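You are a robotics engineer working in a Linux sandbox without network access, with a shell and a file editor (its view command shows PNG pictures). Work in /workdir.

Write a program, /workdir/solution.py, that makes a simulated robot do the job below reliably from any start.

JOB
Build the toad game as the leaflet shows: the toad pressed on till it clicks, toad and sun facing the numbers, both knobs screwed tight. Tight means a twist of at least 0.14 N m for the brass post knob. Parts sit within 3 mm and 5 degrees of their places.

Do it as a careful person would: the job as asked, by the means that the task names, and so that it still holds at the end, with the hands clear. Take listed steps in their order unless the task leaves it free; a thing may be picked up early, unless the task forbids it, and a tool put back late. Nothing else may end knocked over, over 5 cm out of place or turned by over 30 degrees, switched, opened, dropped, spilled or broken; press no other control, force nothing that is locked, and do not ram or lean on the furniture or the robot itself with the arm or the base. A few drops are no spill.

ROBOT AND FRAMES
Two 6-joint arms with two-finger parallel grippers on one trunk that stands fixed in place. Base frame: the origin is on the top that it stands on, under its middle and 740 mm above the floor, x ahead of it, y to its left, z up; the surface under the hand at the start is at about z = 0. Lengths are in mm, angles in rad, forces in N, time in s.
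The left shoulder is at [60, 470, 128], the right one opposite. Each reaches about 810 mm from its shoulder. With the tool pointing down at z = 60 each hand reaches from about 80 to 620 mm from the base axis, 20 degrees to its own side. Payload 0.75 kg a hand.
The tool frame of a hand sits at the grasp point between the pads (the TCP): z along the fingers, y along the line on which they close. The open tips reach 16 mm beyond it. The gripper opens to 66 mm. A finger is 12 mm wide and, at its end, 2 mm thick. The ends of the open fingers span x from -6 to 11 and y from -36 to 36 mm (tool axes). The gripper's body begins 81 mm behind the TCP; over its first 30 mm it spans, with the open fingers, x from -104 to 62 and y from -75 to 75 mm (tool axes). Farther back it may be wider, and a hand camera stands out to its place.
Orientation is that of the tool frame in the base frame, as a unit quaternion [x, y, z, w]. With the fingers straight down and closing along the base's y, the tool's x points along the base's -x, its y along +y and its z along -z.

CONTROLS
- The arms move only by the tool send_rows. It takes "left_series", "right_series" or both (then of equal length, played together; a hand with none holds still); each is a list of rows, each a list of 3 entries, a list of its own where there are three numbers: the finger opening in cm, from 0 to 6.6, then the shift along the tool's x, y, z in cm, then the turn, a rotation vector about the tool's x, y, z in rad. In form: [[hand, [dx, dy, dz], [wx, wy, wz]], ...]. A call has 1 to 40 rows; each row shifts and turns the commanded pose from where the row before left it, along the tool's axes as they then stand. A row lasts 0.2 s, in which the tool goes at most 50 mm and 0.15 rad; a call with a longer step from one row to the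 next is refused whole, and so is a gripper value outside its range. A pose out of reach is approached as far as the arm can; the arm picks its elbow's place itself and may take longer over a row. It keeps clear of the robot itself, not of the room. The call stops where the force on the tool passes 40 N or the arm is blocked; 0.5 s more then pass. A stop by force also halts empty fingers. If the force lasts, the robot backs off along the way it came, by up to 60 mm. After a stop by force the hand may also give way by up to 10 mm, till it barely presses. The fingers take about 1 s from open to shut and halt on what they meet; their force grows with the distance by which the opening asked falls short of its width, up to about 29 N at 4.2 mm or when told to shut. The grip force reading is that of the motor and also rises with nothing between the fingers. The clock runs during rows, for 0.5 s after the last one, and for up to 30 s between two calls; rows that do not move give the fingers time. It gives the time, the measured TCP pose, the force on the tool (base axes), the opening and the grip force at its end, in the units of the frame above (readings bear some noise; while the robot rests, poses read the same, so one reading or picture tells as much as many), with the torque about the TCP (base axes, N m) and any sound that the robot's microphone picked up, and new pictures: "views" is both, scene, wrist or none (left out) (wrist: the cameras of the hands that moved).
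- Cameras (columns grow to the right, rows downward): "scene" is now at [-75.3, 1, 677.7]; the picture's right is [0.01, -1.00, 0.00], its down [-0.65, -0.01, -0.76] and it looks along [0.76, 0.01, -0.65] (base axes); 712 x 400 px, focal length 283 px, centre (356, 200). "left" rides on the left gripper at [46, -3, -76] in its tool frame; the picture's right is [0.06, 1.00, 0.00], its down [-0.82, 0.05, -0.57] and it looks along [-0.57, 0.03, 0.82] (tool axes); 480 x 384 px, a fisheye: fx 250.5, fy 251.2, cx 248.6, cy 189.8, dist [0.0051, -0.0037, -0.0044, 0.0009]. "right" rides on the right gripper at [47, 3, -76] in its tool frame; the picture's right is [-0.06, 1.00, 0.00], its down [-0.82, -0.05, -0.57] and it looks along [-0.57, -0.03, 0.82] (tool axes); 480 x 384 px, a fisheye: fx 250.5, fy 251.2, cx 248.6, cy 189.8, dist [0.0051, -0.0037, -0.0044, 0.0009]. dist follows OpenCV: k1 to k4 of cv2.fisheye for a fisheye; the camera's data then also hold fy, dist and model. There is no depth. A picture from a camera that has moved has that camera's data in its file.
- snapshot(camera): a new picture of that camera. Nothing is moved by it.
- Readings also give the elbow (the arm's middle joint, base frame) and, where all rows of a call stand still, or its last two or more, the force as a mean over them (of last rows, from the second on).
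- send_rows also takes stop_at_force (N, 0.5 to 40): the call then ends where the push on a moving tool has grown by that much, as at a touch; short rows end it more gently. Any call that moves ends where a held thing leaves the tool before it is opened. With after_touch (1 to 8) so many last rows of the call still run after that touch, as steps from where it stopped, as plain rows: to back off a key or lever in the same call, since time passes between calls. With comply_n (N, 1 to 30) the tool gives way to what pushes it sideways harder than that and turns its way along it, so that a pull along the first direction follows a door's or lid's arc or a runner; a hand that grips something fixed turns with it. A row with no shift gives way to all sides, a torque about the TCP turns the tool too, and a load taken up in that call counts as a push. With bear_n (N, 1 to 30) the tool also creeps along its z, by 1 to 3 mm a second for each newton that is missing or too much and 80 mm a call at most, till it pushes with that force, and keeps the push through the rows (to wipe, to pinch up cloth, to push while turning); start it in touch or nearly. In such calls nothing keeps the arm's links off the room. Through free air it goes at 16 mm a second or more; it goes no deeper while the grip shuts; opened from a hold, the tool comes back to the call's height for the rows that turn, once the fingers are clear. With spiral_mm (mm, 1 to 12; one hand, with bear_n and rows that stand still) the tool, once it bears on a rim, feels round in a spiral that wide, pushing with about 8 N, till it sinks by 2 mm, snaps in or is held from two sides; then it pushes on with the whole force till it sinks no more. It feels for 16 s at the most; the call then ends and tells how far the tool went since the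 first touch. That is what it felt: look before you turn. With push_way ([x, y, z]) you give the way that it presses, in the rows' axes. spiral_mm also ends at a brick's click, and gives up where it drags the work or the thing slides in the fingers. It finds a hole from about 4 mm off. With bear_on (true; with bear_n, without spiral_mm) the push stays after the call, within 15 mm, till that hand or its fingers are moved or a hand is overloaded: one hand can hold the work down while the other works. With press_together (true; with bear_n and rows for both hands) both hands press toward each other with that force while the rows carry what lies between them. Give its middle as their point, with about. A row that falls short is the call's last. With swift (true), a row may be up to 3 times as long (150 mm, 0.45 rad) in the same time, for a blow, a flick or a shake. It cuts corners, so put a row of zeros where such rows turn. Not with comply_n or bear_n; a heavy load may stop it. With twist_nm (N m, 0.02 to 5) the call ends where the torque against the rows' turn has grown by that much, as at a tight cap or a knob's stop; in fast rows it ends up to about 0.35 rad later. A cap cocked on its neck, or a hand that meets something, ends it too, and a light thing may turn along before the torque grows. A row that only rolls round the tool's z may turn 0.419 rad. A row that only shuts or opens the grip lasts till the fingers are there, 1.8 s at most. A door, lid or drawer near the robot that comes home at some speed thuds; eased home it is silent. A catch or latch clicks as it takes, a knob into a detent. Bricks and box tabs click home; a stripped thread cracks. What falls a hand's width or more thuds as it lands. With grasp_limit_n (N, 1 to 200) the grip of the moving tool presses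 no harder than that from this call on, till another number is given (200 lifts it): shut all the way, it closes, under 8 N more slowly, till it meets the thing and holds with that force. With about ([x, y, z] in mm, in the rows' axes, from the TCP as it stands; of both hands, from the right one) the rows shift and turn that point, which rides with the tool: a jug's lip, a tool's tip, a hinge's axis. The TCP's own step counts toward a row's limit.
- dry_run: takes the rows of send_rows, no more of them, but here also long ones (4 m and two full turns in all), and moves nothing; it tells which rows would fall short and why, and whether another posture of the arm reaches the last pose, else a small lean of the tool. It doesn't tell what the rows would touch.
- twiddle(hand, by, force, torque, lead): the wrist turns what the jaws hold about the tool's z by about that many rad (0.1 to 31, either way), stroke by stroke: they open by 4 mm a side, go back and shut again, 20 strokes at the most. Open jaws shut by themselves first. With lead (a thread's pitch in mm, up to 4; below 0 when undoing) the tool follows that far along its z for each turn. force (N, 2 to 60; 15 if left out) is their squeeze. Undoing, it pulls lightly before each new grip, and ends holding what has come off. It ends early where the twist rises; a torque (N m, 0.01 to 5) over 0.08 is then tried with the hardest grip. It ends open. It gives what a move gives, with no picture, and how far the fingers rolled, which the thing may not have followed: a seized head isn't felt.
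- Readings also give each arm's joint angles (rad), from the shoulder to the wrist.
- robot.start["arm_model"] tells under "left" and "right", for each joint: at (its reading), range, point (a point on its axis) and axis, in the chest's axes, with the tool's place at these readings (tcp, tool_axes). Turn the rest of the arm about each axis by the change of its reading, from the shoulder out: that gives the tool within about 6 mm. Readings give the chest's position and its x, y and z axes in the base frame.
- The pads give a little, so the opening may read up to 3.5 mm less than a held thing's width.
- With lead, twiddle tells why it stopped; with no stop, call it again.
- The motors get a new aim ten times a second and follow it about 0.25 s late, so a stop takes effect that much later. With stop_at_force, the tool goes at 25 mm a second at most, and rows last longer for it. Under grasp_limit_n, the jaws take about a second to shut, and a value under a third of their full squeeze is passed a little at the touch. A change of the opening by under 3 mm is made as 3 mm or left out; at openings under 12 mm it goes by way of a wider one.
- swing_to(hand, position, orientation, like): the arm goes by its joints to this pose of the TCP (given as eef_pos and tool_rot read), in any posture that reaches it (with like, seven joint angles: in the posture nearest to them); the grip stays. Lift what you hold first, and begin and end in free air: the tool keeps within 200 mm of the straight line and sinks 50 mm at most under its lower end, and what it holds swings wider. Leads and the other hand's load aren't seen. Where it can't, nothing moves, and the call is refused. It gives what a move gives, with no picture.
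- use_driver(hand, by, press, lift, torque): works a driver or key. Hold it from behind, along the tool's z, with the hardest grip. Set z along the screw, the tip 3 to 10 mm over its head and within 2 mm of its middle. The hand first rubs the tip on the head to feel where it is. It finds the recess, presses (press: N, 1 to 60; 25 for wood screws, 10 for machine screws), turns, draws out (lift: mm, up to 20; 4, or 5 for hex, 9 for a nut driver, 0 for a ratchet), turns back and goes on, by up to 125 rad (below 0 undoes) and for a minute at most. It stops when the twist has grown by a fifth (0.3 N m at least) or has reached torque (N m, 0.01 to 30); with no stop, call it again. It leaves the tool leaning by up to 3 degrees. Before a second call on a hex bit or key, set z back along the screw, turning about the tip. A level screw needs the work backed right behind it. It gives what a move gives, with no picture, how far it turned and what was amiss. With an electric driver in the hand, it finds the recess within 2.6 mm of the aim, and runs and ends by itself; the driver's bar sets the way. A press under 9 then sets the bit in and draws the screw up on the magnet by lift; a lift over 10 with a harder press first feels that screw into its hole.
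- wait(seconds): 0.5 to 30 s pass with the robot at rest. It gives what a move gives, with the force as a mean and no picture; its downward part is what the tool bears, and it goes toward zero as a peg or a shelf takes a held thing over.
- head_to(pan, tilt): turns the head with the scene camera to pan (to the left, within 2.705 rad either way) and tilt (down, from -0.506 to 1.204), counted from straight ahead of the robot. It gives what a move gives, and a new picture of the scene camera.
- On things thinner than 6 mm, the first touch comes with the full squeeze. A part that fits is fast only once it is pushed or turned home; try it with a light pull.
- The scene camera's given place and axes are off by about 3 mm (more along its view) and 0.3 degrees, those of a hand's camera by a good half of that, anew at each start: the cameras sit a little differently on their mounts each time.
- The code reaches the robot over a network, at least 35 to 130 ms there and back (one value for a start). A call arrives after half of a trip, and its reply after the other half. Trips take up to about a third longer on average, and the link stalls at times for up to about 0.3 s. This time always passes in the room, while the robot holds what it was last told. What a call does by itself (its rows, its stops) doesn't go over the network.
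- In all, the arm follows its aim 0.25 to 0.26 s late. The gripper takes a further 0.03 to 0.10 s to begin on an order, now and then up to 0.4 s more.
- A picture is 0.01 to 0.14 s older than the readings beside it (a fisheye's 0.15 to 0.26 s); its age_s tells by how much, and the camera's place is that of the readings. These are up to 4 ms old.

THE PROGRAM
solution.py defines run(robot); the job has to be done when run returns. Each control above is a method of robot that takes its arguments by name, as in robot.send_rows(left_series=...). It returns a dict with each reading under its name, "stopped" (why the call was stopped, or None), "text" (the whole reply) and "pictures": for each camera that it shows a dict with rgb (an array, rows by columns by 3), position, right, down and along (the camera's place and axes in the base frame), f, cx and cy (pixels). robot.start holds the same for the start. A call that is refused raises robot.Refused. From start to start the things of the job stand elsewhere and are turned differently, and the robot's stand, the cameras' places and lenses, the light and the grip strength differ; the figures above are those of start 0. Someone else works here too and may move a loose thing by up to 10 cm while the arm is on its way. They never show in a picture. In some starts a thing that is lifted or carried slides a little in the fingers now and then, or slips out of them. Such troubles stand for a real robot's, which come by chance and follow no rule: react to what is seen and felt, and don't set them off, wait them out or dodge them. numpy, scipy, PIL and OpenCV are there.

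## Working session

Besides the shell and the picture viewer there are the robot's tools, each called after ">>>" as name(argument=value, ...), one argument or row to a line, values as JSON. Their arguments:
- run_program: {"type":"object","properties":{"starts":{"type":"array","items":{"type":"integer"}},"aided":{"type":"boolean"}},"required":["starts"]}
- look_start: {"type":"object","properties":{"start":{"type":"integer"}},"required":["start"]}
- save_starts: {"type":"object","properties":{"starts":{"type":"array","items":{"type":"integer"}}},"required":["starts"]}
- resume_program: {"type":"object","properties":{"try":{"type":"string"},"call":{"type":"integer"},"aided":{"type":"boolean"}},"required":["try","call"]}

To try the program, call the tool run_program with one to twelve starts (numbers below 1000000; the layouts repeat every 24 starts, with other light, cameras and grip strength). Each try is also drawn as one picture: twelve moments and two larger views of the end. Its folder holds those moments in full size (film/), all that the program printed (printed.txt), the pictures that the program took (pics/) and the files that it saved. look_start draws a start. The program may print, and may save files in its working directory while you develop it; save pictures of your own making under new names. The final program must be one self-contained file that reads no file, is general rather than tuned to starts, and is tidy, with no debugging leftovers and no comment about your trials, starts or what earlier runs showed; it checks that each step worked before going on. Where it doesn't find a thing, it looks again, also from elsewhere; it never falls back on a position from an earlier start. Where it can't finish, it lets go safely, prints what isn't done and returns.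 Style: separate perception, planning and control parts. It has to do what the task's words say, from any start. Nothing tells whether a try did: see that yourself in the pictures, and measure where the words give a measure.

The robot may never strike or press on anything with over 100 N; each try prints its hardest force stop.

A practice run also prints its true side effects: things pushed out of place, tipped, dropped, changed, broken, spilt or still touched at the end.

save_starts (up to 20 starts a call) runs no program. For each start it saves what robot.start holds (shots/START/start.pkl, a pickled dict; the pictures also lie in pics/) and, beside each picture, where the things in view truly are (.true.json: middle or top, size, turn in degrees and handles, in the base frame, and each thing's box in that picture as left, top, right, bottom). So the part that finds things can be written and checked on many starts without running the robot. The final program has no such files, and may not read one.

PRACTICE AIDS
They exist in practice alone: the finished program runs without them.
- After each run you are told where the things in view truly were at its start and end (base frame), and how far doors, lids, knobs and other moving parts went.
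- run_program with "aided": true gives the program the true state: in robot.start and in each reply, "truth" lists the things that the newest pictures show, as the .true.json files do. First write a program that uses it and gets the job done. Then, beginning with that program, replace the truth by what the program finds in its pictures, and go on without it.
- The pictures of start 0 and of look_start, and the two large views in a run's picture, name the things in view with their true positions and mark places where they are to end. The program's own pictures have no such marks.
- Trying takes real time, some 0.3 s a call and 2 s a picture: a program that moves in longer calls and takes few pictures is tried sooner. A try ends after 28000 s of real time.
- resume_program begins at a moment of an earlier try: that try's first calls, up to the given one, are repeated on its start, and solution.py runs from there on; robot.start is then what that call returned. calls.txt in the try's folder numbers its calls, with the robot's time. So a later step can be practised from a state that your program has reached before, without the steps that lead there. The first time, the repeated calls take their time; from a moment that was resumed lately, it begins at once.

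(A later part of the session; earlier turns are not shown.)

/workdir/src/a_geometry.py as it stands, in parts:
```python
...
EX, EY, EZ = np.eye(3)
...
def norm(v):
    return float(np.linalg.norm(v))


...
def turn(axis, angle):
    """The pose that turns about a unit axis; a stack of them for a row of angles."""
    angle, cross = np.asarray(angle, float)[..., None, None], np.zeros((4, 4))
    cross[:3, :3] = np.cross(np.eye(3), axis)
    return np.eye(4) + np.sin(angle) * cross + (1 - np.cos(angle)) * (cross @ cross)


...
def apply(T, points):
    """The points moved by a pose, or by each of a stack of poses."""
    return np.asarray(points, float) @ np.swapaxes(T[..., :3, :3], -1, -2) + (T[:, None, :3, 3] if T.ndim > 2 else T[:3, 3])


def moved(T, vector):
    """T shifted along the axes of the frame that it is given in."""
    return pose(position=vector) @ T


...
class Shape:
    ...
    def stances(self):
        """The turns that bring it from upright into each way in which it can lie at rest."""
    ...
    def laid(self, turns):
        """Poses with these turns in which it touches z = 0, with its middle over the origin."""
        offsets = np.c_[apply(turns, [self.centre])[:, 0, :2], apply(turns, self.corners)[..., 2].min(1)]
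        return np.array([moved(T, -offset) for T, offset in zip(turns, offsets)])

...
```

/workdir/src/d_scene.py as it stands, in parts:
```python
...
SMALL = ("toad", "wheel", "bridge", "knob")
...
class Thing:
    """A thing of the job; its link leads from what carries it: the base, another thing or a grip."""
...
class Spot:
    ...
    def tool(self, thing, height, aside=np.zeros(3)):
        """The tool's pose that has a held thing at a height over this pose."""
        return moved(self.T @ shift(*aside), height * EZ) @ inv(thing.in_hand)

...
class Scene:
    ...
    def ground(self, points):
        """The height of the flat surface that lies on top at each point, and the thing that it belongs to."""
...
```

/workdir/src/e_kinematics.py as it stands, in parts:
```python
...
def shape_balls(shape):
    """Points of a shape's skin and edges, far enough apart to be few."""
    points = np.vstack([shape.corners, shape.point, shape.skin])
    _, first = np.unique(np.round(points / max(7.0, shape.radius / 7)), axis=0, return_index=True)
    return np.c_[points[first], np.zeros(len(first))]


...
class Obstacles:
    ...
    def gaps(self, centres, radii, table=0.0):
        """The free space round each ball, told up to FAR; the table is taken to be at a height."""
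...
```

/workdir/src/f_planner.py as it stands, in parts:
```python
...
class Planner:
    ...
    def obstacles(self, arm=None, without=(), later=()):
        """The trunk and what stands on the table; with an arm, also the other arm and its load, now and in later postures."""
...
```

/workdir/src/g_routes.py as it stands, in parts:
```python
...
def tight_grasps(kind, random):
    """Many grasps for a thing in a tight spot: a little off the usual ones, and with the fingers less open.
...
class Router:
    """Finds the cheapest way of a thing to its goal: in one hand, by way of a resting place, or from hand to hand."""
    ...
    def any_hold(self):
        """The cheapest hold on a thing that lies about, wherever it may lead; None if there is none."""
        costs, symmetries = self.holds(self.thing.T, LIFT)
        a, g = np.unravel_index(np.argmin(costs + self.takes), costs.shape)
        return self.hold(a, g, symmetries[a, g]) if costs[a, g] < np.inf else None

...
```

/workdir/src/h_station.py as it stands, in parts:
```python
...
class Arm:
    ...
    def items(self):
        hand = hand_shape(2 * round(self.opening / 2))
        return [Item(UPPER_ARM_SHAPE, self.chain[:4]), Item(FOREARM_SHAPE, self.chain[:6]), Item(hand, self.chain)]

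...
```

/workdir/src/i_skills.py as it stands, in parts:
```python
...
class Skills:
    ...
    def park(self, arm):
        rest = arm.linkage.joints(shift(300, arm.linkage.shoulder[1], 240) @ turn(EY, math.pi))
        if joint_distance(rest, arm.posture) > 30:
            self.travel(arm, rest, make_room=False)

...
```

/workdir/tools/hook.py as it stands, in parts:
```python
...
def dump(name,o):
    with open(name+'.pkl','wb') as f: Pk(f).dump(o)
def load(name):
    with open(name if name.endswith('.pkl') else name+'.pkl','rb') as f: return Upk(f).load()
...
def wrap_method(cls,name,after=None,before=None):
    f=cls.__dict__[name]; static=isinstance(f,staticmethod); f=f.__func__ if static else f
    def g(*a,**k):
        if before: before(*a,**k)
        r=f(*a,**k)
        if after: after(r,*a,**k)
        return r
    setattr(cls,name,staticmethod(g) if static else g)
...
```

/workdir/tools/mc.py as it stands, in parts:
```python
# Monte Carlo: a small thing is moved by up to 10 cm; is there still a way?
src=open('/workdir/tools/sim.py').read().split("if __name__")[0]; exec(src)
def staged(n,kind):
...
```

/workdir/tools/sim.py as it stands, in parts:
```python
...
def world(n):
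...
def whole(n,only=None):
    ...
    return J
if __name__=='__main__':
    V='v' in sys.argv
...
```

```bash
cd /workdir; cat /tmp/pm.py; python3 /tmp/pm.py 066_start1012 3 480 806-833; sed -n 765,800p runs/066_start1012/calls.txt | tr '\n' ';'
```

```text
import cv2,glob,sys,numpy as np
run=sys.argv[1]; cols=int(sys.argv[2]); w=int(sys.argv[3]); fs=glob.glob(f'/workdir/runs/{run}/pics/*.png'); num=lambda f:int(f.split('/')[-1].split('_')[0])
sel=[]
for a in sys.argv[4:]:
    lo,hi=map(int,a.split('-')) if '-' in a else (int(a),int(a)); sel+=sorted((f for f in fs if lo<=num(f)<=hi),key=num)
ims=[]
for f in sel:
    im=cv2.resize((255*(cv2.imread(f)/255.)**0.8).astype(np.uint8),(w,w*4//5),interpolation=cv2.INTER_AREA); cv2.putText(im,f.split('/')[-1][:-4],(4,16),0,0.55,(0,255,0),2); ims.append(im)
while len(ims)%cols: ims.append(ims[0]*0)
cv2.imwrite('/workdir/view/a.png',np.vstack([np.hstack(ims[i:i+cols]) for i in range(0,len(ims),cols)])); print(len(sel))
8
765 1052.7 s swing_to;766 1053.5 s send_rows;767 1054.5 s send_rows;768 1056.3 s send_rows;769 1057.3 s wait;770 1057.4 s snapshot;771 1057.5 s snapshot;772 1058.7 s snapshot;773 1060.4 s send_rows;774 1065.4 s send_rows;775 1066.5 s wait;776 1066.6 s snapshot;777 1068.1 s send_rows;778 1069.2 s wait;779 1069.2 s snapshot;780 1070.8 s send_rows;781 1071.6 s swing_to;782 1072.4 s swing_to;783 1073.2 s swing_to;784 1074.3 s send_rows;785 1075.7 s send_rows;786 1076.8 s wait;787 1076.9 s snapshot;788 1082.2 s send_rows;789 1085.6 s send_rows;790 1086.4 s swing_to;791 1087.4 s send_rows;792 1089.2 s send_rows;793 1090.2 s wait;794 1090.3 s snapshot;795 1092.3 s send_rows;796 1096.2 s send_rows;797 1097.2 s wait;798 1097.3 s snapshot;799 1104.2 s send_rows;800 1105.2 s wait;
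```

View /workdir/view/a.png

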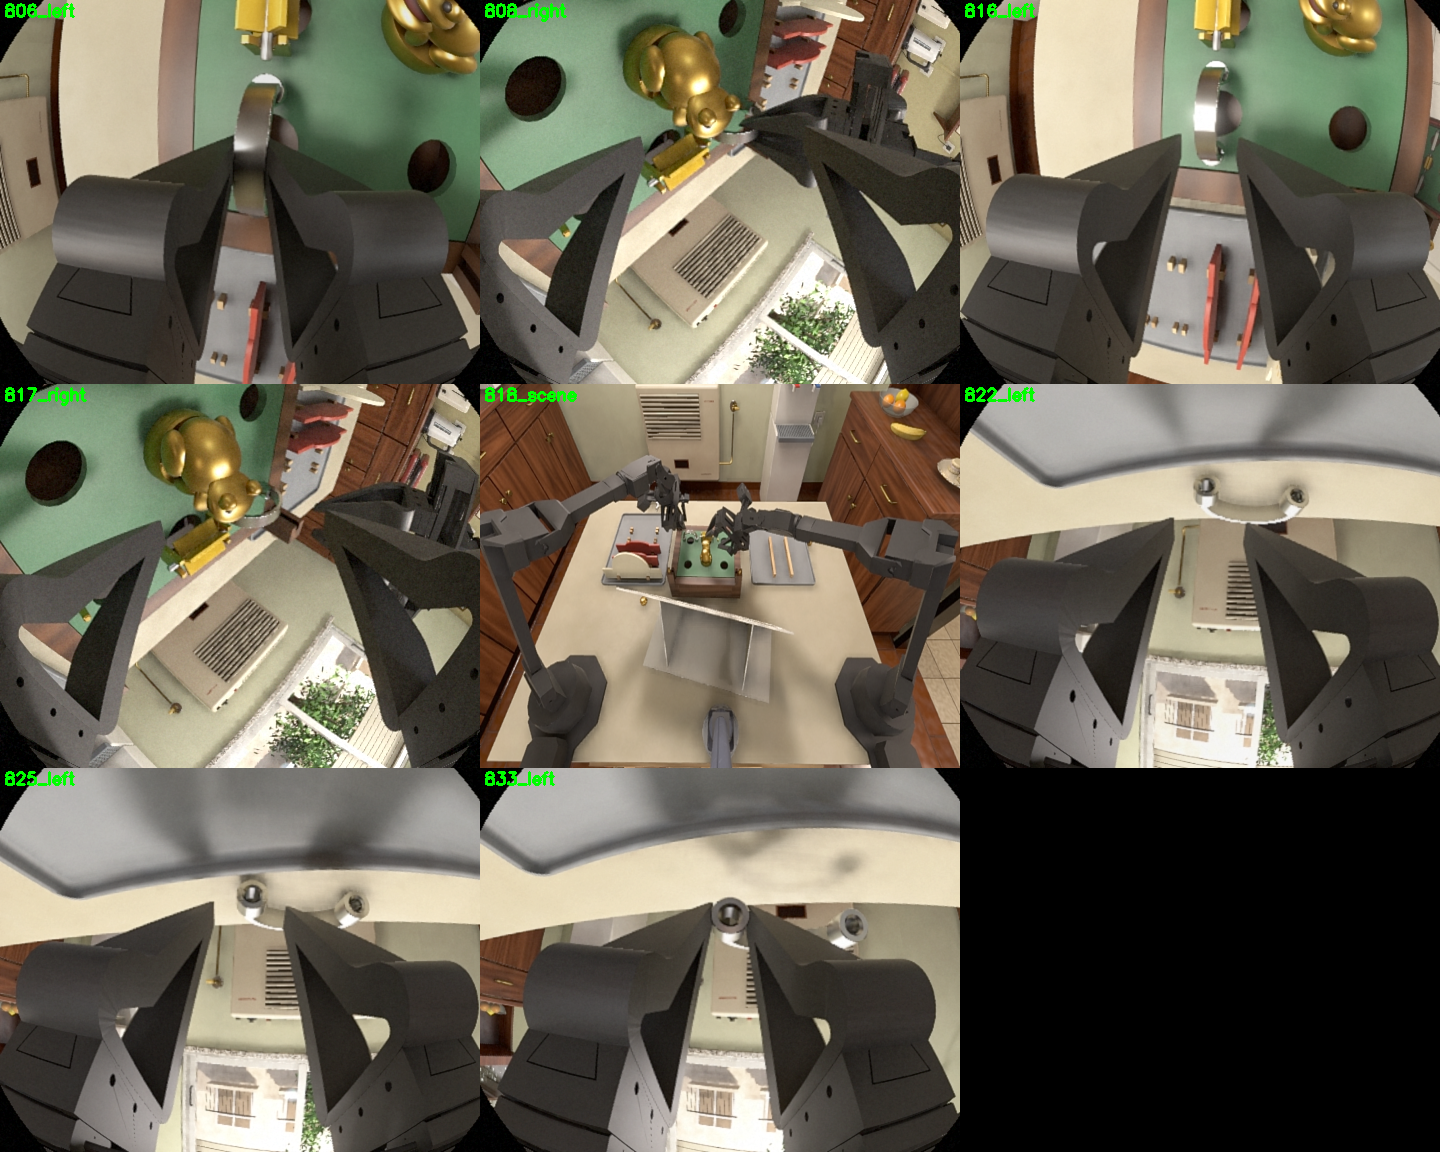

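```bash
cd /workdir; python3 /tmp/pm.py 066_start1012 3 480 840-851; sed -n 786,812p runs/066_start1012/calls.txt | tr '\n' ';'; python3 - <<'E'
import json
for n in ('825_left','833_left','844_left','847_left'):
    d=json.load(open(f'/workdir/runs/066_start1012/pics/{n}.json')); print(n,{k:d[k] for k in d if k in('position','along','t')})
E
```

```text
5
786 1076.8 s wait;787 1076.9 s snapshot;788 1082.2 s send_rows;789 1085.6 s send_rows;790 1086.4 s swing_to;791 1087.4 s send_rows;792 1089.2 s send_rows;793 1090.2 s wait;794 1090.3 s snapshot;795 1092.3 s send_rows;796 1096.2 s send_rows;797 1097.2 s wait;798 1097.3 s snapshot;799 1104.2 s send_rows;800 1105.2 s wait;801 1105.3 s snapshot;802 1111.6 s snapshot;803 1113.7 s send_rows;804 1114.7 s wait;805 1114.8 s snapshot;806 1121.3 s send_rows;807 1122.4 s wait;808 1122.4 s snapshot;809 1129.4 s snapshot;810 1133.0 s send_rows;811 1134.0 s wait;812 1134.1 s snapshot;825_left {'position': [590.3, 340.4, 64.2], 'along': [0.9267, -0.3089, -0.2143]}
833_left {'position': [605.7, 337.4, 71.1], 'along': [0.9269, -0.3071, -0.2156]}
844_left {'position': [608.4, 304.6, 210.5], 'along': [-0.2606, -0.7181, -0.6453]}
847_left {'position': [603.4, 96.8, 193.4], 'along': [-0.2696, -0.2403, -0.9325]}
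```

View /workdir/view/a.png

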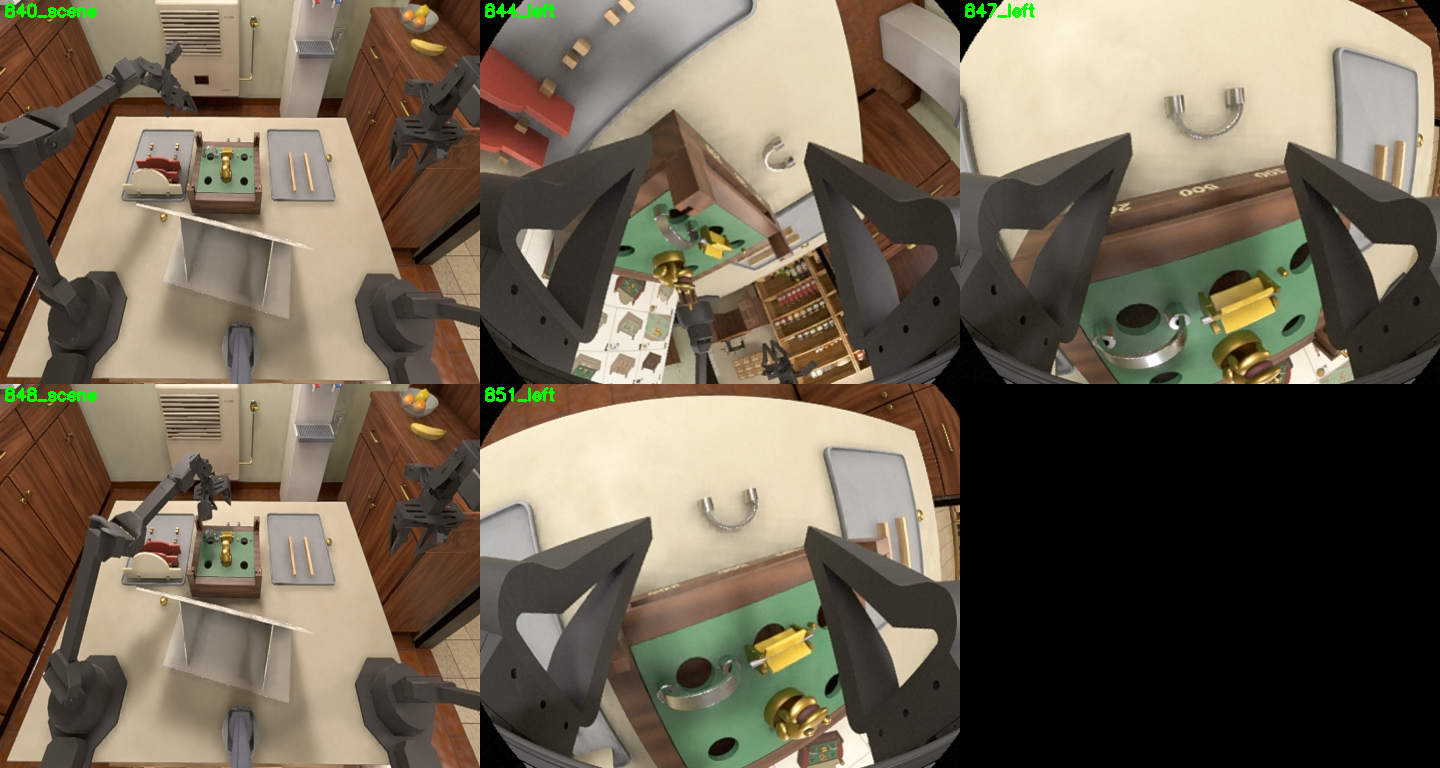

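```bash
cd /workdir; cp -r src /tmp/src_bak16; cat > /tmp/fall2.py <<'E'
import sys; ARGS=sys.argv[1:]; sys.argv=['x']
exec(open('/workdir/tools/sim.py').read().replace("if __name__=='__main__':","if False:"))
RS=np.random.default_rng(int(ARGS[0])); CASES=[]
def sample(r,s,paths,*a,**k):
    J=DEV['J']
    for arm,path in paths.items():
        th=arm.load
        if th is None or not th.held or th.carrier.arm is not arm: continue
        mids=apply(arm.linkage.tool(path)@th.in_hand,th.shape.centre[None])[:,0]
        length=np.linalg.norm(np.diff(mids,axis=0),axis=1).sum()
        for _ in range(RS.poisson(length/150)):
            m=mids[RS.integers(len(mids))]
            ob=J.planner.obstacles(without=[th])
            for tr in range(40):
                p=m[:2]+RS.normal(size=2)*(12+0.15*m[2]+tr)
                if not(120<p[0]<735): continue
                h=J.scene.ground(np.r_[p,0][None])[0][0]
                st=th.shape.stances() if th.kind in SMALL else [np.eye(4)] if th.kind=='deck' else [turn(EX,math.pi/2),turn(EX,-math.pi/2)]
                S_=st[RS.integers(len(st))] if th.kind!='bridge' else st[1]
                T=th.shape.laid((turn(EZ,RS.uniform(0,6.28))@S_)[None])[0]
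                T=moved(T,np.r_[p-apply(T,th.shape.centre)[:2],h])
                if ob.gaps(apply(T,shape_balls(th.shape)[:,:3]),0.0).min()>-1.0: break
            else: continue
            CASES.append(dict(kind=th.kind,T=T,n=N,things=[(t.kind,t.T) for t in J.scene.things if not t.held]))
wrap_method(Station,'follow',sample)
for N in map(int,ARGS): whole(N)
pickle.dump(CASES,open('/tmp/cases_%s.pkl'%ARGS[0],'wb')); builtins.print(len(CASES),collections.Counter(c['kind'] for c in CASES))
E
(python3 /tmp/fall2.py 0 2 4 6 8 10 | cut -c1-150 &  python3 /tmp/fall2.py 13 15 17 19 21 23 | cut -c1-150; wait)
```

```text
13 [430. -44.] pull24/c7 pull7/c0 divi:L !!Built in: divider. divi:L divi:Rh !!Built in: divider. deck:R !!Built in: deck. knob:R knob:L toad:R !!The 
15 [430.  54.] pull19/c6 pull8/c0 divi:L !!Built in: divider. divi:L !!Built in: divider. deck:R !!Built in: deck. knob:R knob:L toad:R !!The toad has
17 [430. -50.] pull18/c8 pull18/c3 divi:L !!Built in: divider. divi:L divi:Rh !!Built in: divider. deck:R !!Built in: deck. knob:R knob:L toad:R !!The
19 [430. -42.] pull25/c10 pull13/c9 divi:L !!Built in: divider. divi:L divi:Rh !!Built in: divider. deck:R !!Built in: deck. knob:R knob:L toad:R !!Th
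21 [430.  13.] pull28/c8 pull6/c1 divi:L !!Built in: divider. divi:L !!Built in: divider. deck:R !!Built in: deck. knob:R knob:L toad:R !!The toad has
23 [430. -42.] pull20/c1 pull8/c0 divi:L !!Built in: divider. divi:L divi:Rh !!Built in: divider. deck:R !!Built in: deck. knob:R knob:L toad:R !!The 
397 Counter({'knob': 95, 'side board': 80, 'bridge': 69, 'divider': 66, 'wheel': 33, 'sun board': 25, 'toad': 23, 'deck': 6})
0 [430.  11.] pull9/c0 divi:L !!Built in: divider. divi:L divi:Rh !!Built in: divider. deck:R !!Built in: deck. knob:R knob:L views1 toad:R !!The toad
2 [470. -43.] pull19/c1 pull12/c9 pull14/c15 divi:L !!Built in: divider. divi:L divi:Rh !!Built in: divider. deck:R !!Built in: deck. knob:R knob:L to
4 [440.  55.] pull24/c7 pull24/c3 pull13/c0 divi:L !!Built in: divider. divi:L !!Built in: divider. deck:R !!Built in: deck. knob:R knob:L toad:R !!Th
6 [430.  60.] pull20/c14 pull7/c0 divi:L !!Built in: divider. divi:L !!Built in: divider. deck:R !!Built in: deck. knob:R knob:L toad:R !!The toad has
8 [430. -45.] pull21/c6 pull13/c6 divi:L !!Built in: divider. divi:L divi:Rh !!Built in: divider. deck:R !!Built in: deck. knob:R knob:L views1 toad:R
10 [430.  50.] pull14/c22 pull20/c29 divi:L !!Built in: divider. divi:L !!Built in: divider. deck:R !!Built in: deck. knob:R knob:L toad:R !!The toad 
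332 Counter({'knob': 86, 'side board': 55, 'divider': 53, 'bridge': 45, 'wheel': 40, 'toad': 22, 'deck': 17, 'sun board': 14})
```

```bash
cd /workdir; cat > /tmp/fall3.py <<'E'
import sys; ARGS=sys.argv[1:]; sys.argv=['x']
exec(open('/workdir/tools/sim.py').read().replace("if __name__=='__main__':","if False:"))
J,R=world(0)
for a in J.station.arms: J.fitter.park(a)
def setup(c):
    J.scene.things=[Thing(k,T) for k,T in c['things']]; th=Thing(c['kind'],c['T']); J.scene.things.append(th); return th
def getable(th):
    if Router(J.planner,th).any_hold(): return 'usual'
    if Router(J.planner,th,tight_grasps(th.kind,J.planner.random)).any_hold(): return 'tight'
    return 'none'
if __name__=='__main__' and ARGS:
    cs=pickle.load(open('/tmp/cases_%s.pkl'%ARGS[0],'rb'))
    for c in cs: c['res']=getable(setup(c))
    pickle.dump(cs,open('/tmp/res_%s.pkl'%ARGS[0],'wb'))
E
(python3 /tmp/fall3.py 0 & python3 /tmp/fall3.py 13; wait); cat > /tmp/fall4.py <<'E'
import pickle,collections,numpy as np
cs=pickle.load(open('/tmp/res_0.pkl','rb'))+pickle.load(open('/tmp/res_13.pkl','rb'))
for k in sorted({c['kind'] for c in cs}): print(k,collections.Counter(c['res'] for c in cs if c['kind']==k))
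print(collections.Counter(c['res'] for c in cs))
for c in sorted(cs,key=lambda c:c['kind']):
    if c['res']=='none':
        cab=[T for k,T in c['things'] if k=='cabinet'][0]
        print(c['kind'],c['n'],np.round(c['T'][:3,3]),'rel cab',np.round(c['T'][:2,3]-cab[:2,3]),'up',np.round(c['T'][2,:3],1))
E
python3 /tmp/fall4.py
```

```text
bridge Counter({'usual': 80, 'tight': 18, 'none': 16})
deck Counter({'usual': 12, 'tight': 8, 'none': 3})
divider Counter({'none': 62, 'tight': 57})
knob Counter({'usual': 152, 'tight': 18, 'none': 11})
side board Counter({'tight': 93, 'none': 24, 'usual': 18})
sun board Counter({'tight': 16, 'usual': 14, 'none': 9})
toad Counter({'tight': 17, 'none': 15, 'usual': 13})
wheel Counter({'usual': 72, 'tight': 1})
Counter({'usual': 361, 'tight': 228, 'none': 140})
bridge 0 [586.  33.   8.] rel cab [156.  22.] up [-0.  -1.  -0.1]
bridge 2 [619.  61.   8.] rel cab [149. 104.] up [-0.  -1.  -0.1]
bridge 6 [623. 192.   8.] rel cab [194. 132.] up [-0.  -1.  -0.1]
bridge 6 [584.  69.   8.] rel cab [154.   9.] up [-0.  -1.  -0.1]
bridge 6 [614. 114.   8.] rel cab [184.  54.] up [-0.  -1.  -0.1]
bridge 10 [708. 258.   8.] rel cab [278. 209.] up [-0.  -1.  -0.1]
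bridge 10 [598. 143.   8.] rel cab [168.  93.] up [-0.  -1.  -0.1]
bridge 10 [573.  59.   8.] rel cab [143.  10.] up [-0.  -1.  -0.1]
bridge 13 [576.  15.   8.] rel cab [146.  60.] up [-0.  -1.  -0.1]
bridge 15 [562. 129.   8.] rel cab [132.  75.] up [-0.  -1.  -0.1]
bridge 15 [598. 117.   8.] rel cab [168.  63.] up [-0.  -1.  -0.1]
bridge 15 [587.  -5.   8.] rel cab [157. -60.] up [-0.  -1.  -0.1]
bridge 17 [583.  65.   8.] rel cab [153. 115.] up [-0.  -1.  -0.1]
bridge 17 [559. 147.  13.] rel cab [129. 197.] up [-0.  -1.  -0.1]
bridge 23 [234.   6.   8.] rel cab [-196.   48.] up [-0.  -1.  -0.1]
bridge 23 [247.  29.   8.] rel cab [-183.   70.] up [-0.  -1.  -0.1]
deck 2 [ 662. -241.    5.] rel cab [ 192. -198.] up [0. 0. 1.]
deck 2 [727. -91.   0.] rel cab [257. -48.] up [0. 0. 1.]
deck 6 [ 522. -241.    5.] rel cab [  92. -301.] up [0. 0. 1.]
divider 0 [450. 147.   3.] rel cab [ 20. 136.] up [0. 1. 0.]
divider 0 [263.  -6.   3.] rel cab [-167.  -17.] up [0. 1. 0.]
divider 0 [700. -62.   3.] rel cab [270. -73.] up [0. 1. 0.]
divider 0 [606. -12.   3.] rel cab [176. -23.] up [ 0. -1.  0.]
divider 2 [508. 278.   8.] rel cab [ 38. 321.] up [ 0. -1.  0.]
divider 2 [536. 256.   8.] rel cab [ 66. 299.] up [0. 1. 0.]
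divider 2 [286. -33.   3.] rel cab [-184.   10.] up [ 0. -1.  0.]
divider 2 [571. 189.   8.] rel cab [101. 232.] up [ 0. -1.  0.]
divider 2 [509. -31.  13.] rel cab [39. 12.] up [ 0. -1.  0.]
divider 2 [ 339. -182.    3.] rel cab [-131. -139.] up [0. 1. 0.]
divider 2 [ 577. -181.    3.] rel cab [ 107. -138.] up [0. 1. 0.]
divider 2 [325. -38.   3.] rel cab [-145.    5.] up [0. 1. 0.]
divider 4 [537. 405.   8.] rel cab [ 97. 350.] up [0. 1. 0.]
divider 4 [554. 193.   3.] rel cab [114. 138.] up [0. 1. 0.]
divider 4 [302. 152.   3.] rel cab [-138.   97.] up [0. 1. 0.]
divider 4 [517. 387.   8.] rel cab [ 77. 332.] up [0. 1. 0.]
divider 4 [570. 302.   8.] rel cab [130. 247.] up [0. 1. 0.]
divider 4 [ 602. -113.    3.] rel cab [ 162. -168.] up [ 0. -1.  0.]
divider 4 [547. 246.   3.] rel cab [107. 191.] up [0. 1. 0.]
divider 6 [571. 214.   3.] rel cab [141. 154.] up [0. 1. 0.]
divider 6 [284. -34.   3.] rel cab [-146.  -94.] up [0. 1. 0.]
divider 6 [600.  31.   3.] rel cab [170. -29.] up [0. 1. 0.]
divider 6 [407.  75.  13.] rel cab [-23.  15.] up [0. 1. 0.]
divider 8 [498. 107.   3.] rel cab [ 68. 152.] up [0. 1. 0.]
divider 8 [466. 292.   8.] rel cab [ 36. 337.] up [ 0. -1.  0.]
divider 8 [494. 110.   3.] rel cab [ 64. 155.] up [0. 1. 0.]
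divider 8 [236. -53.   3.] rel cab [-194.   -8.] up [0. 1. 0.]
divider 8 [297.  96.   3.] rel cab [-133.  141.] up [0. 1. 0.]
divider 8 [ 332. -183.    3.] rel cab [ -98. -138.] up [0. 1. 0.]
divider 10 [529. 238.   8.] rel cab [ 99. 189.] up [ 0. -1.  0.]
divider 10 [585. 122.   3.] rel cab [155.  72.] up [0. 1. 0.]
divider 10 [374.  64.  13.] rel cab [-56.  15.] up [0. 1. 0.]
divider 13 [412. 100.   3.] rel cab [-18. 145.] up [0. 1. 0.]
divider 13 [636.  71.   3.] rel cab [206. 115.] up [0. 1. 0.]
divider 13 [ 235. -118.    3.] rel cab [-194.  -73.] up [0. 1. 0.]
divider 13 [572. 172.   8.] rel cab [142. 217.] up [ 0. -1.  0.]
divider 13 [ 633. -326.    8.] rel cab [ 203. -282.] up [0. 1. 0.]
divider 13 [ 554. -327.    8.] rel cab [ 124. -283.] up [ 0. -1.  0.]
divider 13 [ 596. -177.    3.] rel cab [ 166. -133.] up [0. 1. 0.]
divider 13 [ 338. -208.    3.] rel cab [ -92. -163.] up [0. 1. 0.]
divider 13 [ 355. -366.    3.] rel cab [ -75. -321.] up [0. 1. 0.]
divider 13 [ 358. -305.    3.] rel cab [ -71. -261.] up [ 0. -1.  0.]
divider 13 [ 355. -292.    3.] rel cab [ -75. -247.] up [ 0. -1.  0.]
divider 15 [ 300. -121.    3.] rel cab [-130. -175.] up [ 0. -1.  0.]
divider 15 [584. 206.   3.] rel cab [154. 152.] up [0. 1. 0.]
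divider 17 [531. 214.   8.] rel cab [101. 264.] up [0. 1. 0.]
divider 17 [ 572. -160.    3.] rel cab [ 142. -110.] up [0. 1. 0.]
divider 17 [200. -77.   3.] rel cab [-230.  -27.] up [0. 1. 0.]
divider 17 [600.  26.   3.] rel cab [170.  75.] up [ 0. -1.  0.]
divider 17 [ 569. -374.    8.] rel cab [ 139. -324.] up [0. 1. 0.]
divider 17 [ 492. -438.    8.] rel cab [  62. -388.] up [ 0. -1.  0.]
divider 17 [439. -39.  13.] rel cab [ 9. 11.] up [0. 1. 0.]
divider 17 [ 459. -242.    8.] rel cab [  29. -192.] up [0. 1. 0.]
divider 19 [581. 155.   8.] rel cab [151. 197.] up [0. 1. 0.]
divider 19 [399. 137.   3.] rel cab [-31. 179.] up [0. 1. 0.]
divider 19 [ 242. -123.    3.] rel cab [-189.  -81.] up [0. 1. 0.]
divider 21 [524. 302.   8.] rel cab [ 94. 289.] up [ 0. -1.  0.]
divider 21 [561. 176.   8.] rel cab [131. 163.] up [0. 1. 0.]
divider 23 [600.  48.   3.] rel cab [170.  90.] up [0. 1. 0.]
divider 23 [591. 268.   8.] rel cab [161. 309.] up [0. 1. 0.]
divider 23 [438. 160.   3.] rel cab [  8. 201.] up [0. 1. 0.]
divider 23 [634. 115.   3.] rel cab [204. 157.] up [ 0. -1.  0.]
knob 0 [586. -73.  17.] rel cab [156. -84.] up [-0.9  0.1 -0.4]
knob 2 [ 295. -174.   19.] rel cab [-175. -131.] up [-0. -0. -1.]
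knob 10 [286. 117.  17.] rel cab [-144.   67.] up [-0.9  0.1 -0.4]
knob 13 [563. -97.   0.] rel cab [133. -52.] up [0. 0. 1.]
knob 15 [296. -50.   0.] rel cab [-134. -105.] up [0. 0. 1.]
knob 17 [ 281. -187.   17.] rel cab [-149. -137.] up [-0.9  0.1 -0.4]
knob 19 [ 596. -145.    0.] rel cab [ 166. -103.] up [0. 0. 1.]
knob 19 [ 598. -105.   17.] rel cab [168. -63.] up [-0.9  0.1 -0.4]
knob 19 [285.  43.  17.] rel cab [-145.   85.] up [-0.9  0.1 -0.4]
knob 21 [292. -75.   0.] rel cab [-138.  -88.] up [0. 0. 1.]
knob 23 [296. 140.  13.] rel cab [-134.  181.] up [-1.   0.1  0. ]
side board 2 [543. -31.  69.] rel cab [73. 12.] up [ 0. -1.  0.]
side board 4 [417. 249.   3.] rel cab [-23. 194.] up [0. 1. 0.]
side board 6 [447. 203.   8.] rel cab [ 17. 143.] up [ 0. -1.  0.]
side board 6 [478.  73.  69.] rel cab [48. 13.] up [ 0. -1.  0.]
side board 8 [383. -13.  69.] rel cab [-47.  32.] up [0. 1. 0.]
side board 10 [544. 174.   3.] rel cab [114. 124.] up [ 0. -1.  0.]
side board 10 [ 340. -118.    3.] rel cab [ -90. -167.] up [ 0. -1.  0.]
side board 13 [ 581. -221.    3.] rel cab [ 151. -176.] up [0. 1. 0.]
side board 13 [ 390. -109.   69.] rel cab [-40. -65.] up [0. 1. 0.]
side board 15 [565.  42.   3.] rel cab [135. -12.] up [0. 1. 0.]
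side board 17 [516.  80.   3.] rel cab [ 86. 130.] up [ 0. -1.  0.]
side board 17 [ 261. -102.    3.] rel cab [-169.  -52.] up [0. 1. 0.]
side board 19 [546. -89.   3.] rel cab [116. -47.] up [0. 1. 0.]
side board 19 [ 536. -183.    3.] rel cab [ 106. -141.] up [0. 1. 0.]
side board 21 [151.  52.   3.] rel cab [-279.   39.] up [ 0. -1.  0.]
side board 21 [436. -29.  69.] rel cab [  6. -42.] up [0. 1. 0.]
side board 21 [216.  26.   3.] rel cab [-214.   13.] up [ 0. -1.  0.]
side board 21 [430. -54.  69.] rel cab [ -0. -67.] up [0. 1. 0.]
side board 21 [ 321. -125.    3.] rel cab [-109. -138.] up [0. 1. 0.]
side board 21 [294. -42.   3.] rel cab [-136.  -55.] up [0. 1. 0.]
side board 21 [ 323. -231.    3.] rel cab [-107. -244.] up [0. 1. 0.]
side board 23 [535. 111.   3.] rel cab [105. 153.] up [0. 1. 0.]
side board 23 [467.  93.   3.] rel cab [ 37. 134.] up [0. 1. 0.]
side board 23 [ 469. -304.    8.] rel cab [  39. -262.] up [ 0. -1.  0.]
sun board 0 [311. 281.   8.] rel cab [-119.  270.] up [0. 1. 0.]
sun board 6 [209.   8.   3.] rel cab [-221.  -53.] up [ 0. -1.  0.]
sun board 10 [186.   6.   3.] rel cab [-244.  -44.] up [ 0. -1.  0.]
sun board 17 [ 246. -138.    3.] rel cab [-184.  -88.] up [0. 1. 0.]
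sun board 19 [ 184. -127.    3.] rel cab [-246.  -85.] up [0. 1. 0.]
sun board 19 [170. -95.   3.] rel cab [-260.  -53.] up [0. 1. 0.]
sun board 21 [208.  16.   3.] rel cab [-222.    3.] up [0. 1. 0.]
sun board 21 [310.  12.   3.] rel cab [-120.   -0.] up [ 0. -1.  0.]
sun board 23 [185. -74.   3.] rel cab [-245.  -33.] up [ 0. -1.  0.]
toad 0 [ 569. -256.   43.] rel cab [ 139. -267.] up [-0.  -0.6 -0.8]
toad 0 [592.  -5.  24.] rel cab [162. -16.] up [ 1.   0.3 -0.1]
toad 2 [504. -50.  89.] rel cab [34. -7.] up [ 0.2 -1.  -0.1]
toad 2 [412. -63. 104.] rel cab [-58. -20.] up [-0.  -0.6 -0.8]
toad 6 [ 566. -135.   43.] rel cab [ 136. -195.] up [-0.  -0.6 -0.8]
toad 6 [443.   9.  90.] rel cab [ 14. -51.] up [ 1.   0.3 -0.1]
toad 6 [ 610. -146.   29.] rel cab [ 180. -206.] up [-1.   0.3 -0.1]
toad 6 [460. -32. 100.] rel cab [ 30. -92.] up [-0.6 -0.6 -0.6]
toad 6 [ 633. -225.   28.] rel cab [ 203. -285.] up [-0.2 -1.  -0.1]
toad 8 [ 576. -260.   39.] rel cab [ 146. -215.] up [-0.6 -0.6 -0.6]
toad 8 [449. -36. 104.] rel cab [19.  9.] up [-0.  -0.6 -0.8]
toad 15 [ 643. -153.   28.] rel cab [ 213. -207.] up [ 0.2 -1.  -0.1]
toad 19 [372.  18. 100.] rel cab [-58.  60.] up [ 0.6 -0.6 -0.6]
toad 19 [ 647. -291.   43.] rel cab [ 217. -249.] up [-0.  -0.6 -0.8]
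toad 21 [ 582. -111.   22.] rel cab [ 152. -124.] up [0.1 1.  0.2]
```

```bash
cd /workdir; cat src/a_geometry.py; cat tools/ed.py; cat tools/build.py
```

```text
"""Builds the toad game with two arms.

Perception fits models of the things to the pictures of all three cameras, planning chooses grasps, viewpoints
and free paths among them, and control carries these out, looking after each step whether it has worked.
"""
import collections
import copy
import functools
import itertools
import math

import cv2
import numpy as np
from scipy import ndimage
from scipy.spatial import ConvexHull
from scipy.spatial.distance import cdist
from scipy.spatial.transform import Rotation


class Trouble(Exception):
    """Something did not work as planned."""


# =============================================================================
# GEOMETRY: poses are 4 x 4 matrices, lengths are mm, angles rad
# =============================================================================
DEG = math.pi / 180
EX, EY, EZ = np.eye(3)


def unit(v):
    v = np.asarray(v, float)
    return v / np.maximum(np.linalg.norm(v, axis=-1, keepdims=True), 1e-12)


def norm(v):
    return float(np.linalg.norm(v))


def wrap(angle, period=2 * math.pi):
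    return (angle + period / 2) % period - period / 2


def pose(rotation=None, position=None):
    T = np.eye(4)
    if rotation is not None:
        T[:3, :3] = rotation
    if position is not None:
        T[:3, 3] = position
    return T


def shift(x=0.0, y=0.0, z=0.0):
    return pose(position=(x, y, z))


def rotation(vector):
    return cv2.Rodrigues(np.asarray(vector, float).reshape(3, 1))[0]


def rotvec(R):
    return Rotation.from_matrix(R[:3, :3]).as_rotvec()


def turn(axis, angle):
    """The pose that turns about a unit axis; a stack of them for a row of angles."""
    angle, cross = np.asarray(angle, float)[..., None, None], np.zeros((4, 4))
    cross[:3, :3] = np.cross(np.eye(3), axis)
    return np.eye(4) + np.sin(angle) * cross + (1 - np.cos(angle)) * (cross @ cross)


def slide(axis, distance):
    """The pose that shifts along an axis; a stack of them for a row of distances."""
    return np.eye(4) + np.asarray(distance, float)[..., None, None] * (pose(position=axis) - np.eye(4))


def combos(*factors):
    """All products of one pose from each factor, which is a pose or a stack of them."""
    poses = np.eye(4)[None]
    for factor in factors:
        poses = (poses[:, None] @ np.reshape(factor, (1, -1, 4, 4))).reshape(-1, 4, 4)
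    return poses


def span(low, high, step):
    return np.arange(low, high + step / 100, step)


def turns(axis, step_deg, low_deg=0, high_deg=359):
    return turn(axis, span(low_deg, high_deg, step_deg) * DEG)


def flat(x, y, yaw, z=0.0):
    """An upright pose."""
    return shift(x, y, z) @ turn(EZ, yaw)


def inv(T):
    back = np.array(T, float)
    back[..., :3, :3] = np.swapaxes(T[..., :3, :3], -1, -2)
    back[..., :3, 3:] = -back[..., :3, :3] @ T[..., :3, 3:]
    return back


def apply(T, points):
    """The points moved by a pose, or by each of a stack of poses."""
    return np.asarray(points, float) @ np.swapaxes(T[..., :3, :3], -1, -2) + (T[:, None, :3, 3] if T.ndim > 2 else T[:3, 3])


def moved(T, vector):
    """T shifted along the axes of the frame that it is given in."""
    return pose(position=vector) @ T


def yaw_of(T):
    return math.atan2(T[1, 0] - T[0, 1], T[0, 0] + T[1, 1])


def tilt_of(T):
    return math.acos(np.clip(T[2, 2], -1, 1))


def step_pose(step):
    """The pose of a small step: three shifts, then a rotation vector."""
    return pose(rotation(step[3:]), step[:3])


def step_between(A, B):
    """The step, in the axes of A, that leads from A to B."""
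    D = inv(A) @ B
    return np.r_[D[:3, 3], rotvec(D)]


def blend(A, B, share):
    return A @ step_pose(step_between(A, B) * share)


def gap_between(A, B):
    step = step_between(A, B)
    return norm(step[:3]), norm(step[3:])


class Solid:
    """A convex body, given by its corners in the frame `place`, in which its bounding box is taken too."""

    def __init__(self, corners, colour, place=np.eye(4), edges=True):
        low, high = np.min(corners, axis=0), np.max(corners, axis=0)
        self.box_pose, self.box_half = place @ pose(position=(low + high) / 2), (high - low) / 2
        self.corners = apply(place, corners)
        self.colour, self.has_edges = colour, edges
        self.hull = ConvexHull(self.corners)
        _, first = np.unique(self.hull.equations.round(4) + 0.0, axis=0, return_index=True)
        self.planes = self.hull.equations[first]
        self.centre = (self.corners.min(0) + self.corners.max(0)) / 2
        self.radius = np.linalg.norm(self.corners - self.centre, axis=1).max()

    def depth(self, points):
        """Below zero inside; outside, a lower bound of the distance."""
        return (points @ self.planes[:, :3].T + self.planes[:, 3]).max(-1)

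    def creases(self):
        """Each edge as its two ends and the normals of its two faces."""
        hull = self.hull
        for i, others in enumerate(hull.neighbors):
            for k, j in enumerate(others):
                a, b = hull.equations[i, :3], hull.equations[j, :3]
                if i < j and a @ b < 0.9999:
                    p, q = self.corners[np.delete(hull.simplices[i], k)]
                    yield p, q, a, b

    def skin(self, spacing):
        """Points spread evenly over the faces, with their normals."""
        a, b, c = self.corners[self.hull.simplices].transpose(1, 0, 2)
        area = np.cumsum(np.linalg.norm(np.cross(b - a, c - a), axis=1) / 2)
        k = np.arange(int(area[-1] / spacing ** 2) + 1)
        face = np.searchsorted(area, (k + 0.5) / len(k) * area[-1])
        u, v = np.sqrt((0.5 + k * 0.7548777) % 1)[:, None], ((0.5 + k * 0.5698403) % 1)[:, None]
        return (1 - u) * a[face] + u * (1 - v) * b[face] + u * v * c[face], self.hull.equations[face, :3]

    def crossing(self, eye, rays):
        """Where the rays eye + t * ray enter and leave."""
        slope = rays @ self.planes[:, :3].T
        height = eye @ self.planes[:, :3].T + self.planes[:, 3]
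        t = -height / np.where(np.abs(slope) < 1e-9, 1e-9, slope)
        entering = slope <= -1e-9
        return np.where(entering, t, -np.inf).max(1), np.where(entering, np.inf, t).min(1)


def box(xs, ys, zs, colour, **options):
    return Solid(list(itertools.product(xs, ys, zs)), colour, **options)


def prism(outline, ys, colour, **options):
    """A convex outline in x and z, drawn out along y."""
    return Solid([(x, y, z) for x, z in outline for y in ys], colour, **options)


def ring(radius, sides):
    angles = np.arange(sides) * 2 * math.pi / sides
    return radius * np.c_[np.cos(angles), np.sin(angles)]


def lathe(profile, colour, place=np.eye(4), sides=24, stretch=1.0, **options):
    """A convex body of revolution about z; the profile lists radius and height."""
    corners = [(x, y, z) for radius, z in profile for x, y in ring(radius, sides)]
    return Solid(np.multiply(corners, stretch), colour, place, **options)


def ellipsoid(radii, colour, place):
    profile = [(math.cos(a), math.sin(a)) for a in np.linspace(-1.35, 1.35, 8)]
    return lathe(profile, colour, place, sides=16, stretch=np.multiply(radii, 1.012))


class Shape:
    """A thing made of convex solids, with the points that vision and planning work on.

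    Edge points have a direction and two face normals; a soft edge shows only as an outline.
    Holes are round and go through along z: x, y, radius, bottom, top.
    Marks are the points that have to come to their places; the corners of the footprint if none are given.
    """

    def __init__(self, solids, spacing=2.0, holes=(), symmetries=(), marks=None):
        self.solids, self.holes, self.spacing = solids, holes, spacing
        self.symmetries = [np.eye(4), *symmetries]
        self.corners = np.vstack([solid.corners for solid in solids])
        self.low, self.high = self.corners.min(0), self.corners.max(0)
        self.centre = (self.low + self.high) / 2
        self.radius = np.linalg.norm(self.corners - self.centre, axis=1).max()
        self.marks = np.array(marks or list(itertools.product(*zip(self.low[:2], self.high[:2]), [0])), float)
        self.box_poses = np.array([solid.box_pose for solid in solids])
        self.box_halves = np.array([solid.box_half for solid in solids])
        self._sample_edges()
        self._sample_skin()

    def depth(self, points):
        depth = np.min([solid.depth(points) for solid in self.solids], axis=0)
        for x, y, radius, _, _ in self.holes:
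            depth = np.maximum(depth, radius - np.hypot(points[:, 0] - x, points[:, 1] - y))
        return depth

    def _sample_edges(self):
        rows = [np.zeros((0, 13))]
        for solid in self.solids:
            for p, q, a, b in solid.creases() if solid.has_edges else ():
                count = max(1, round(norm(q - p) / self.spacing))
                along = (np.arange(count)[:, None] + 0.5) / count
                rest = np.r_[unit(q - p), a, b, norm(q - p) / count]
                rows.append(np.c_[p + along * (q - p), np.tile(rest, (count, 1))])
        rows = np.vstack(rows)
        point, a, b = rows[:, :3], rows[:, 6:9], rows[:, 9:12]
        across = unit(a - b)
        beside_a, beside_b = (self.depth(point + 0.1 * n + 0.2 * side * across) < 0 for n, side in ((a, 1), (b, -1)))
        beyond = self.depth(point + 0.15 * unit(a + b)) < 0
        free = ~beside_a & ~beside_b & ~beyond
        inner = beyond & (beside_a != beside_b)
        rows[inner & beside_a, 6:9] = rows[inner & beside_a, 9:12]
        rows[inner & beside_b, 9:12] = rows[inner & beside_b, 6:9]
        soft = np.sum(a * b, axis=1) > math.cos(35 * DEG)
        rows = np.c_[rows, soft & free][free | inner]
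        for x, y, radius, _, top in self.holes:
            out = np.c_[ring(1, round(6.3 * radius / self.spacing)), np.zeros(round(6.3 * radius / self.spacing))]
            rest = np.tile([self.spacing, 0], (len(out), 1))
            rows = np.vstack([rows, np.c_[out * radius + (x, y, top), np.cross(EZ, out), np.tile(EZ, (len(out), 1)), -out, rest]])
        self.point, self.direction, self.normal_a, self.normal_b = (rows[:, k:k + 3] for k in (0, 3, 6, 9))
        self.length, self.soft = rows[:, 12], rows[:, 13] > 0

    def _sample_skin(self):
        parts = [(*solid.skin(2 * self.spacing), solid.colour) for solid in self.solids]
        points, normals = np.vstack([p[0] for p in parts]), np.vstack([p[1] for p in parts])
        colours = np.concatenate([[p[2]] * len(p[0]) for p in parts])
        outer = (self.depth(points + 0.2 * normals) > 0) & (self.depth(points - 0.2 * normals) < 0)
        self.skin, self.skin_normal, self.skin_colour = points[outer], normals[outer], colours[outer]

    def stances(self):
        """The turns that bring it from upright into each way in which it can lie at rest."""
        planes = ConvexHull(self.corners).equations
        heights, downs = -(planes[:, :3] @ self.skin.mean(0) + planes[:, 3]), [-EZ]
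        for height, down in sorted(zip(heights, planes[:, :3]), key=lambda pair: pair[0]):
            steady = np.all(height * (planes[:, :3] @ down) < heights + 1e-3)
            if steady and max(S[:3, :3] @ down @ other for S in self.symmetries for other in downs) < math.cos(18 * DEG):
                downs.append(down)
        return np.array([turn(unit(np.cross(down + 1e-6, -EZ)), math.acos(np.clip(-down[2], -1, 1))) for down in downs])

    def laid(self, turns):
        """Poses with these turns in which it touches z = 0, with its middle over the origin."""
        offsets = np.c_[apply(turns, [self.centre])[:, 0, :2], apply(turns, self.corners)[..., 2].min(1)]
        return np.array([moved(T, -offset) for T, offset in zip(turns, offsets)])

    def hit(self, eye, rays):
        """The least t at which each ray eye + t * ray meets the shape; inf where it misses."""
        nearest = np.full(len(rays), np.inf)
        ways = unit(rays)

        def passing(body, index):
            offset = body.centre - eye
            return index[offset @ offset - np.maximum(ways[index] @ offset, 0) ** 2 < body.radius ** 2]

        close = passing(self, np.arange(len(rays)))
        for solid in self.solids if len(close) else ():
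            near = passing(solid, close)
            if len(near):
                enter, leave = solid.crossing(eye, rays[near])
                met = (enter < leave) & (leave > 0)
                nearest[near[met]] = np.minimum(nearest[near[met]], enter[met])
        return nearest
def sub(p,a,b,n=1):
    p='/workdir/src/'+p if '/' not in p else p
    s=open(p).read(); assert s.count(a)>=1,(p,a); open(p,'w').write(s.replace(a,b) if n==0 else s.replace(a,b,n))
def between(p,a,b,new):
    p='/workdir/src/'+p if '/' not in p else p
    s=open(p).read(); i=s.index(a); j=s.index(b,i) if b else len(s); open(p,'w').write(s[:i]+new+s[j:])
import sys,glob
src='\n\n'.join(open(f).read().strip('\n')+'\n' for f in sorted(glob.glob('/workdir/src/*.py')))
if len(sys.argv)>1:
    src+='\n\n'+open('/workdir/tools/hook.py').read()+'\n\n'+open('/workdir/tools/%s.py'%sys.argv[1]).read()
open('/workdir/solution.py','w').write(src); compile(src,'solution.py','exec'); print(src.count('\n'),'lines')
```

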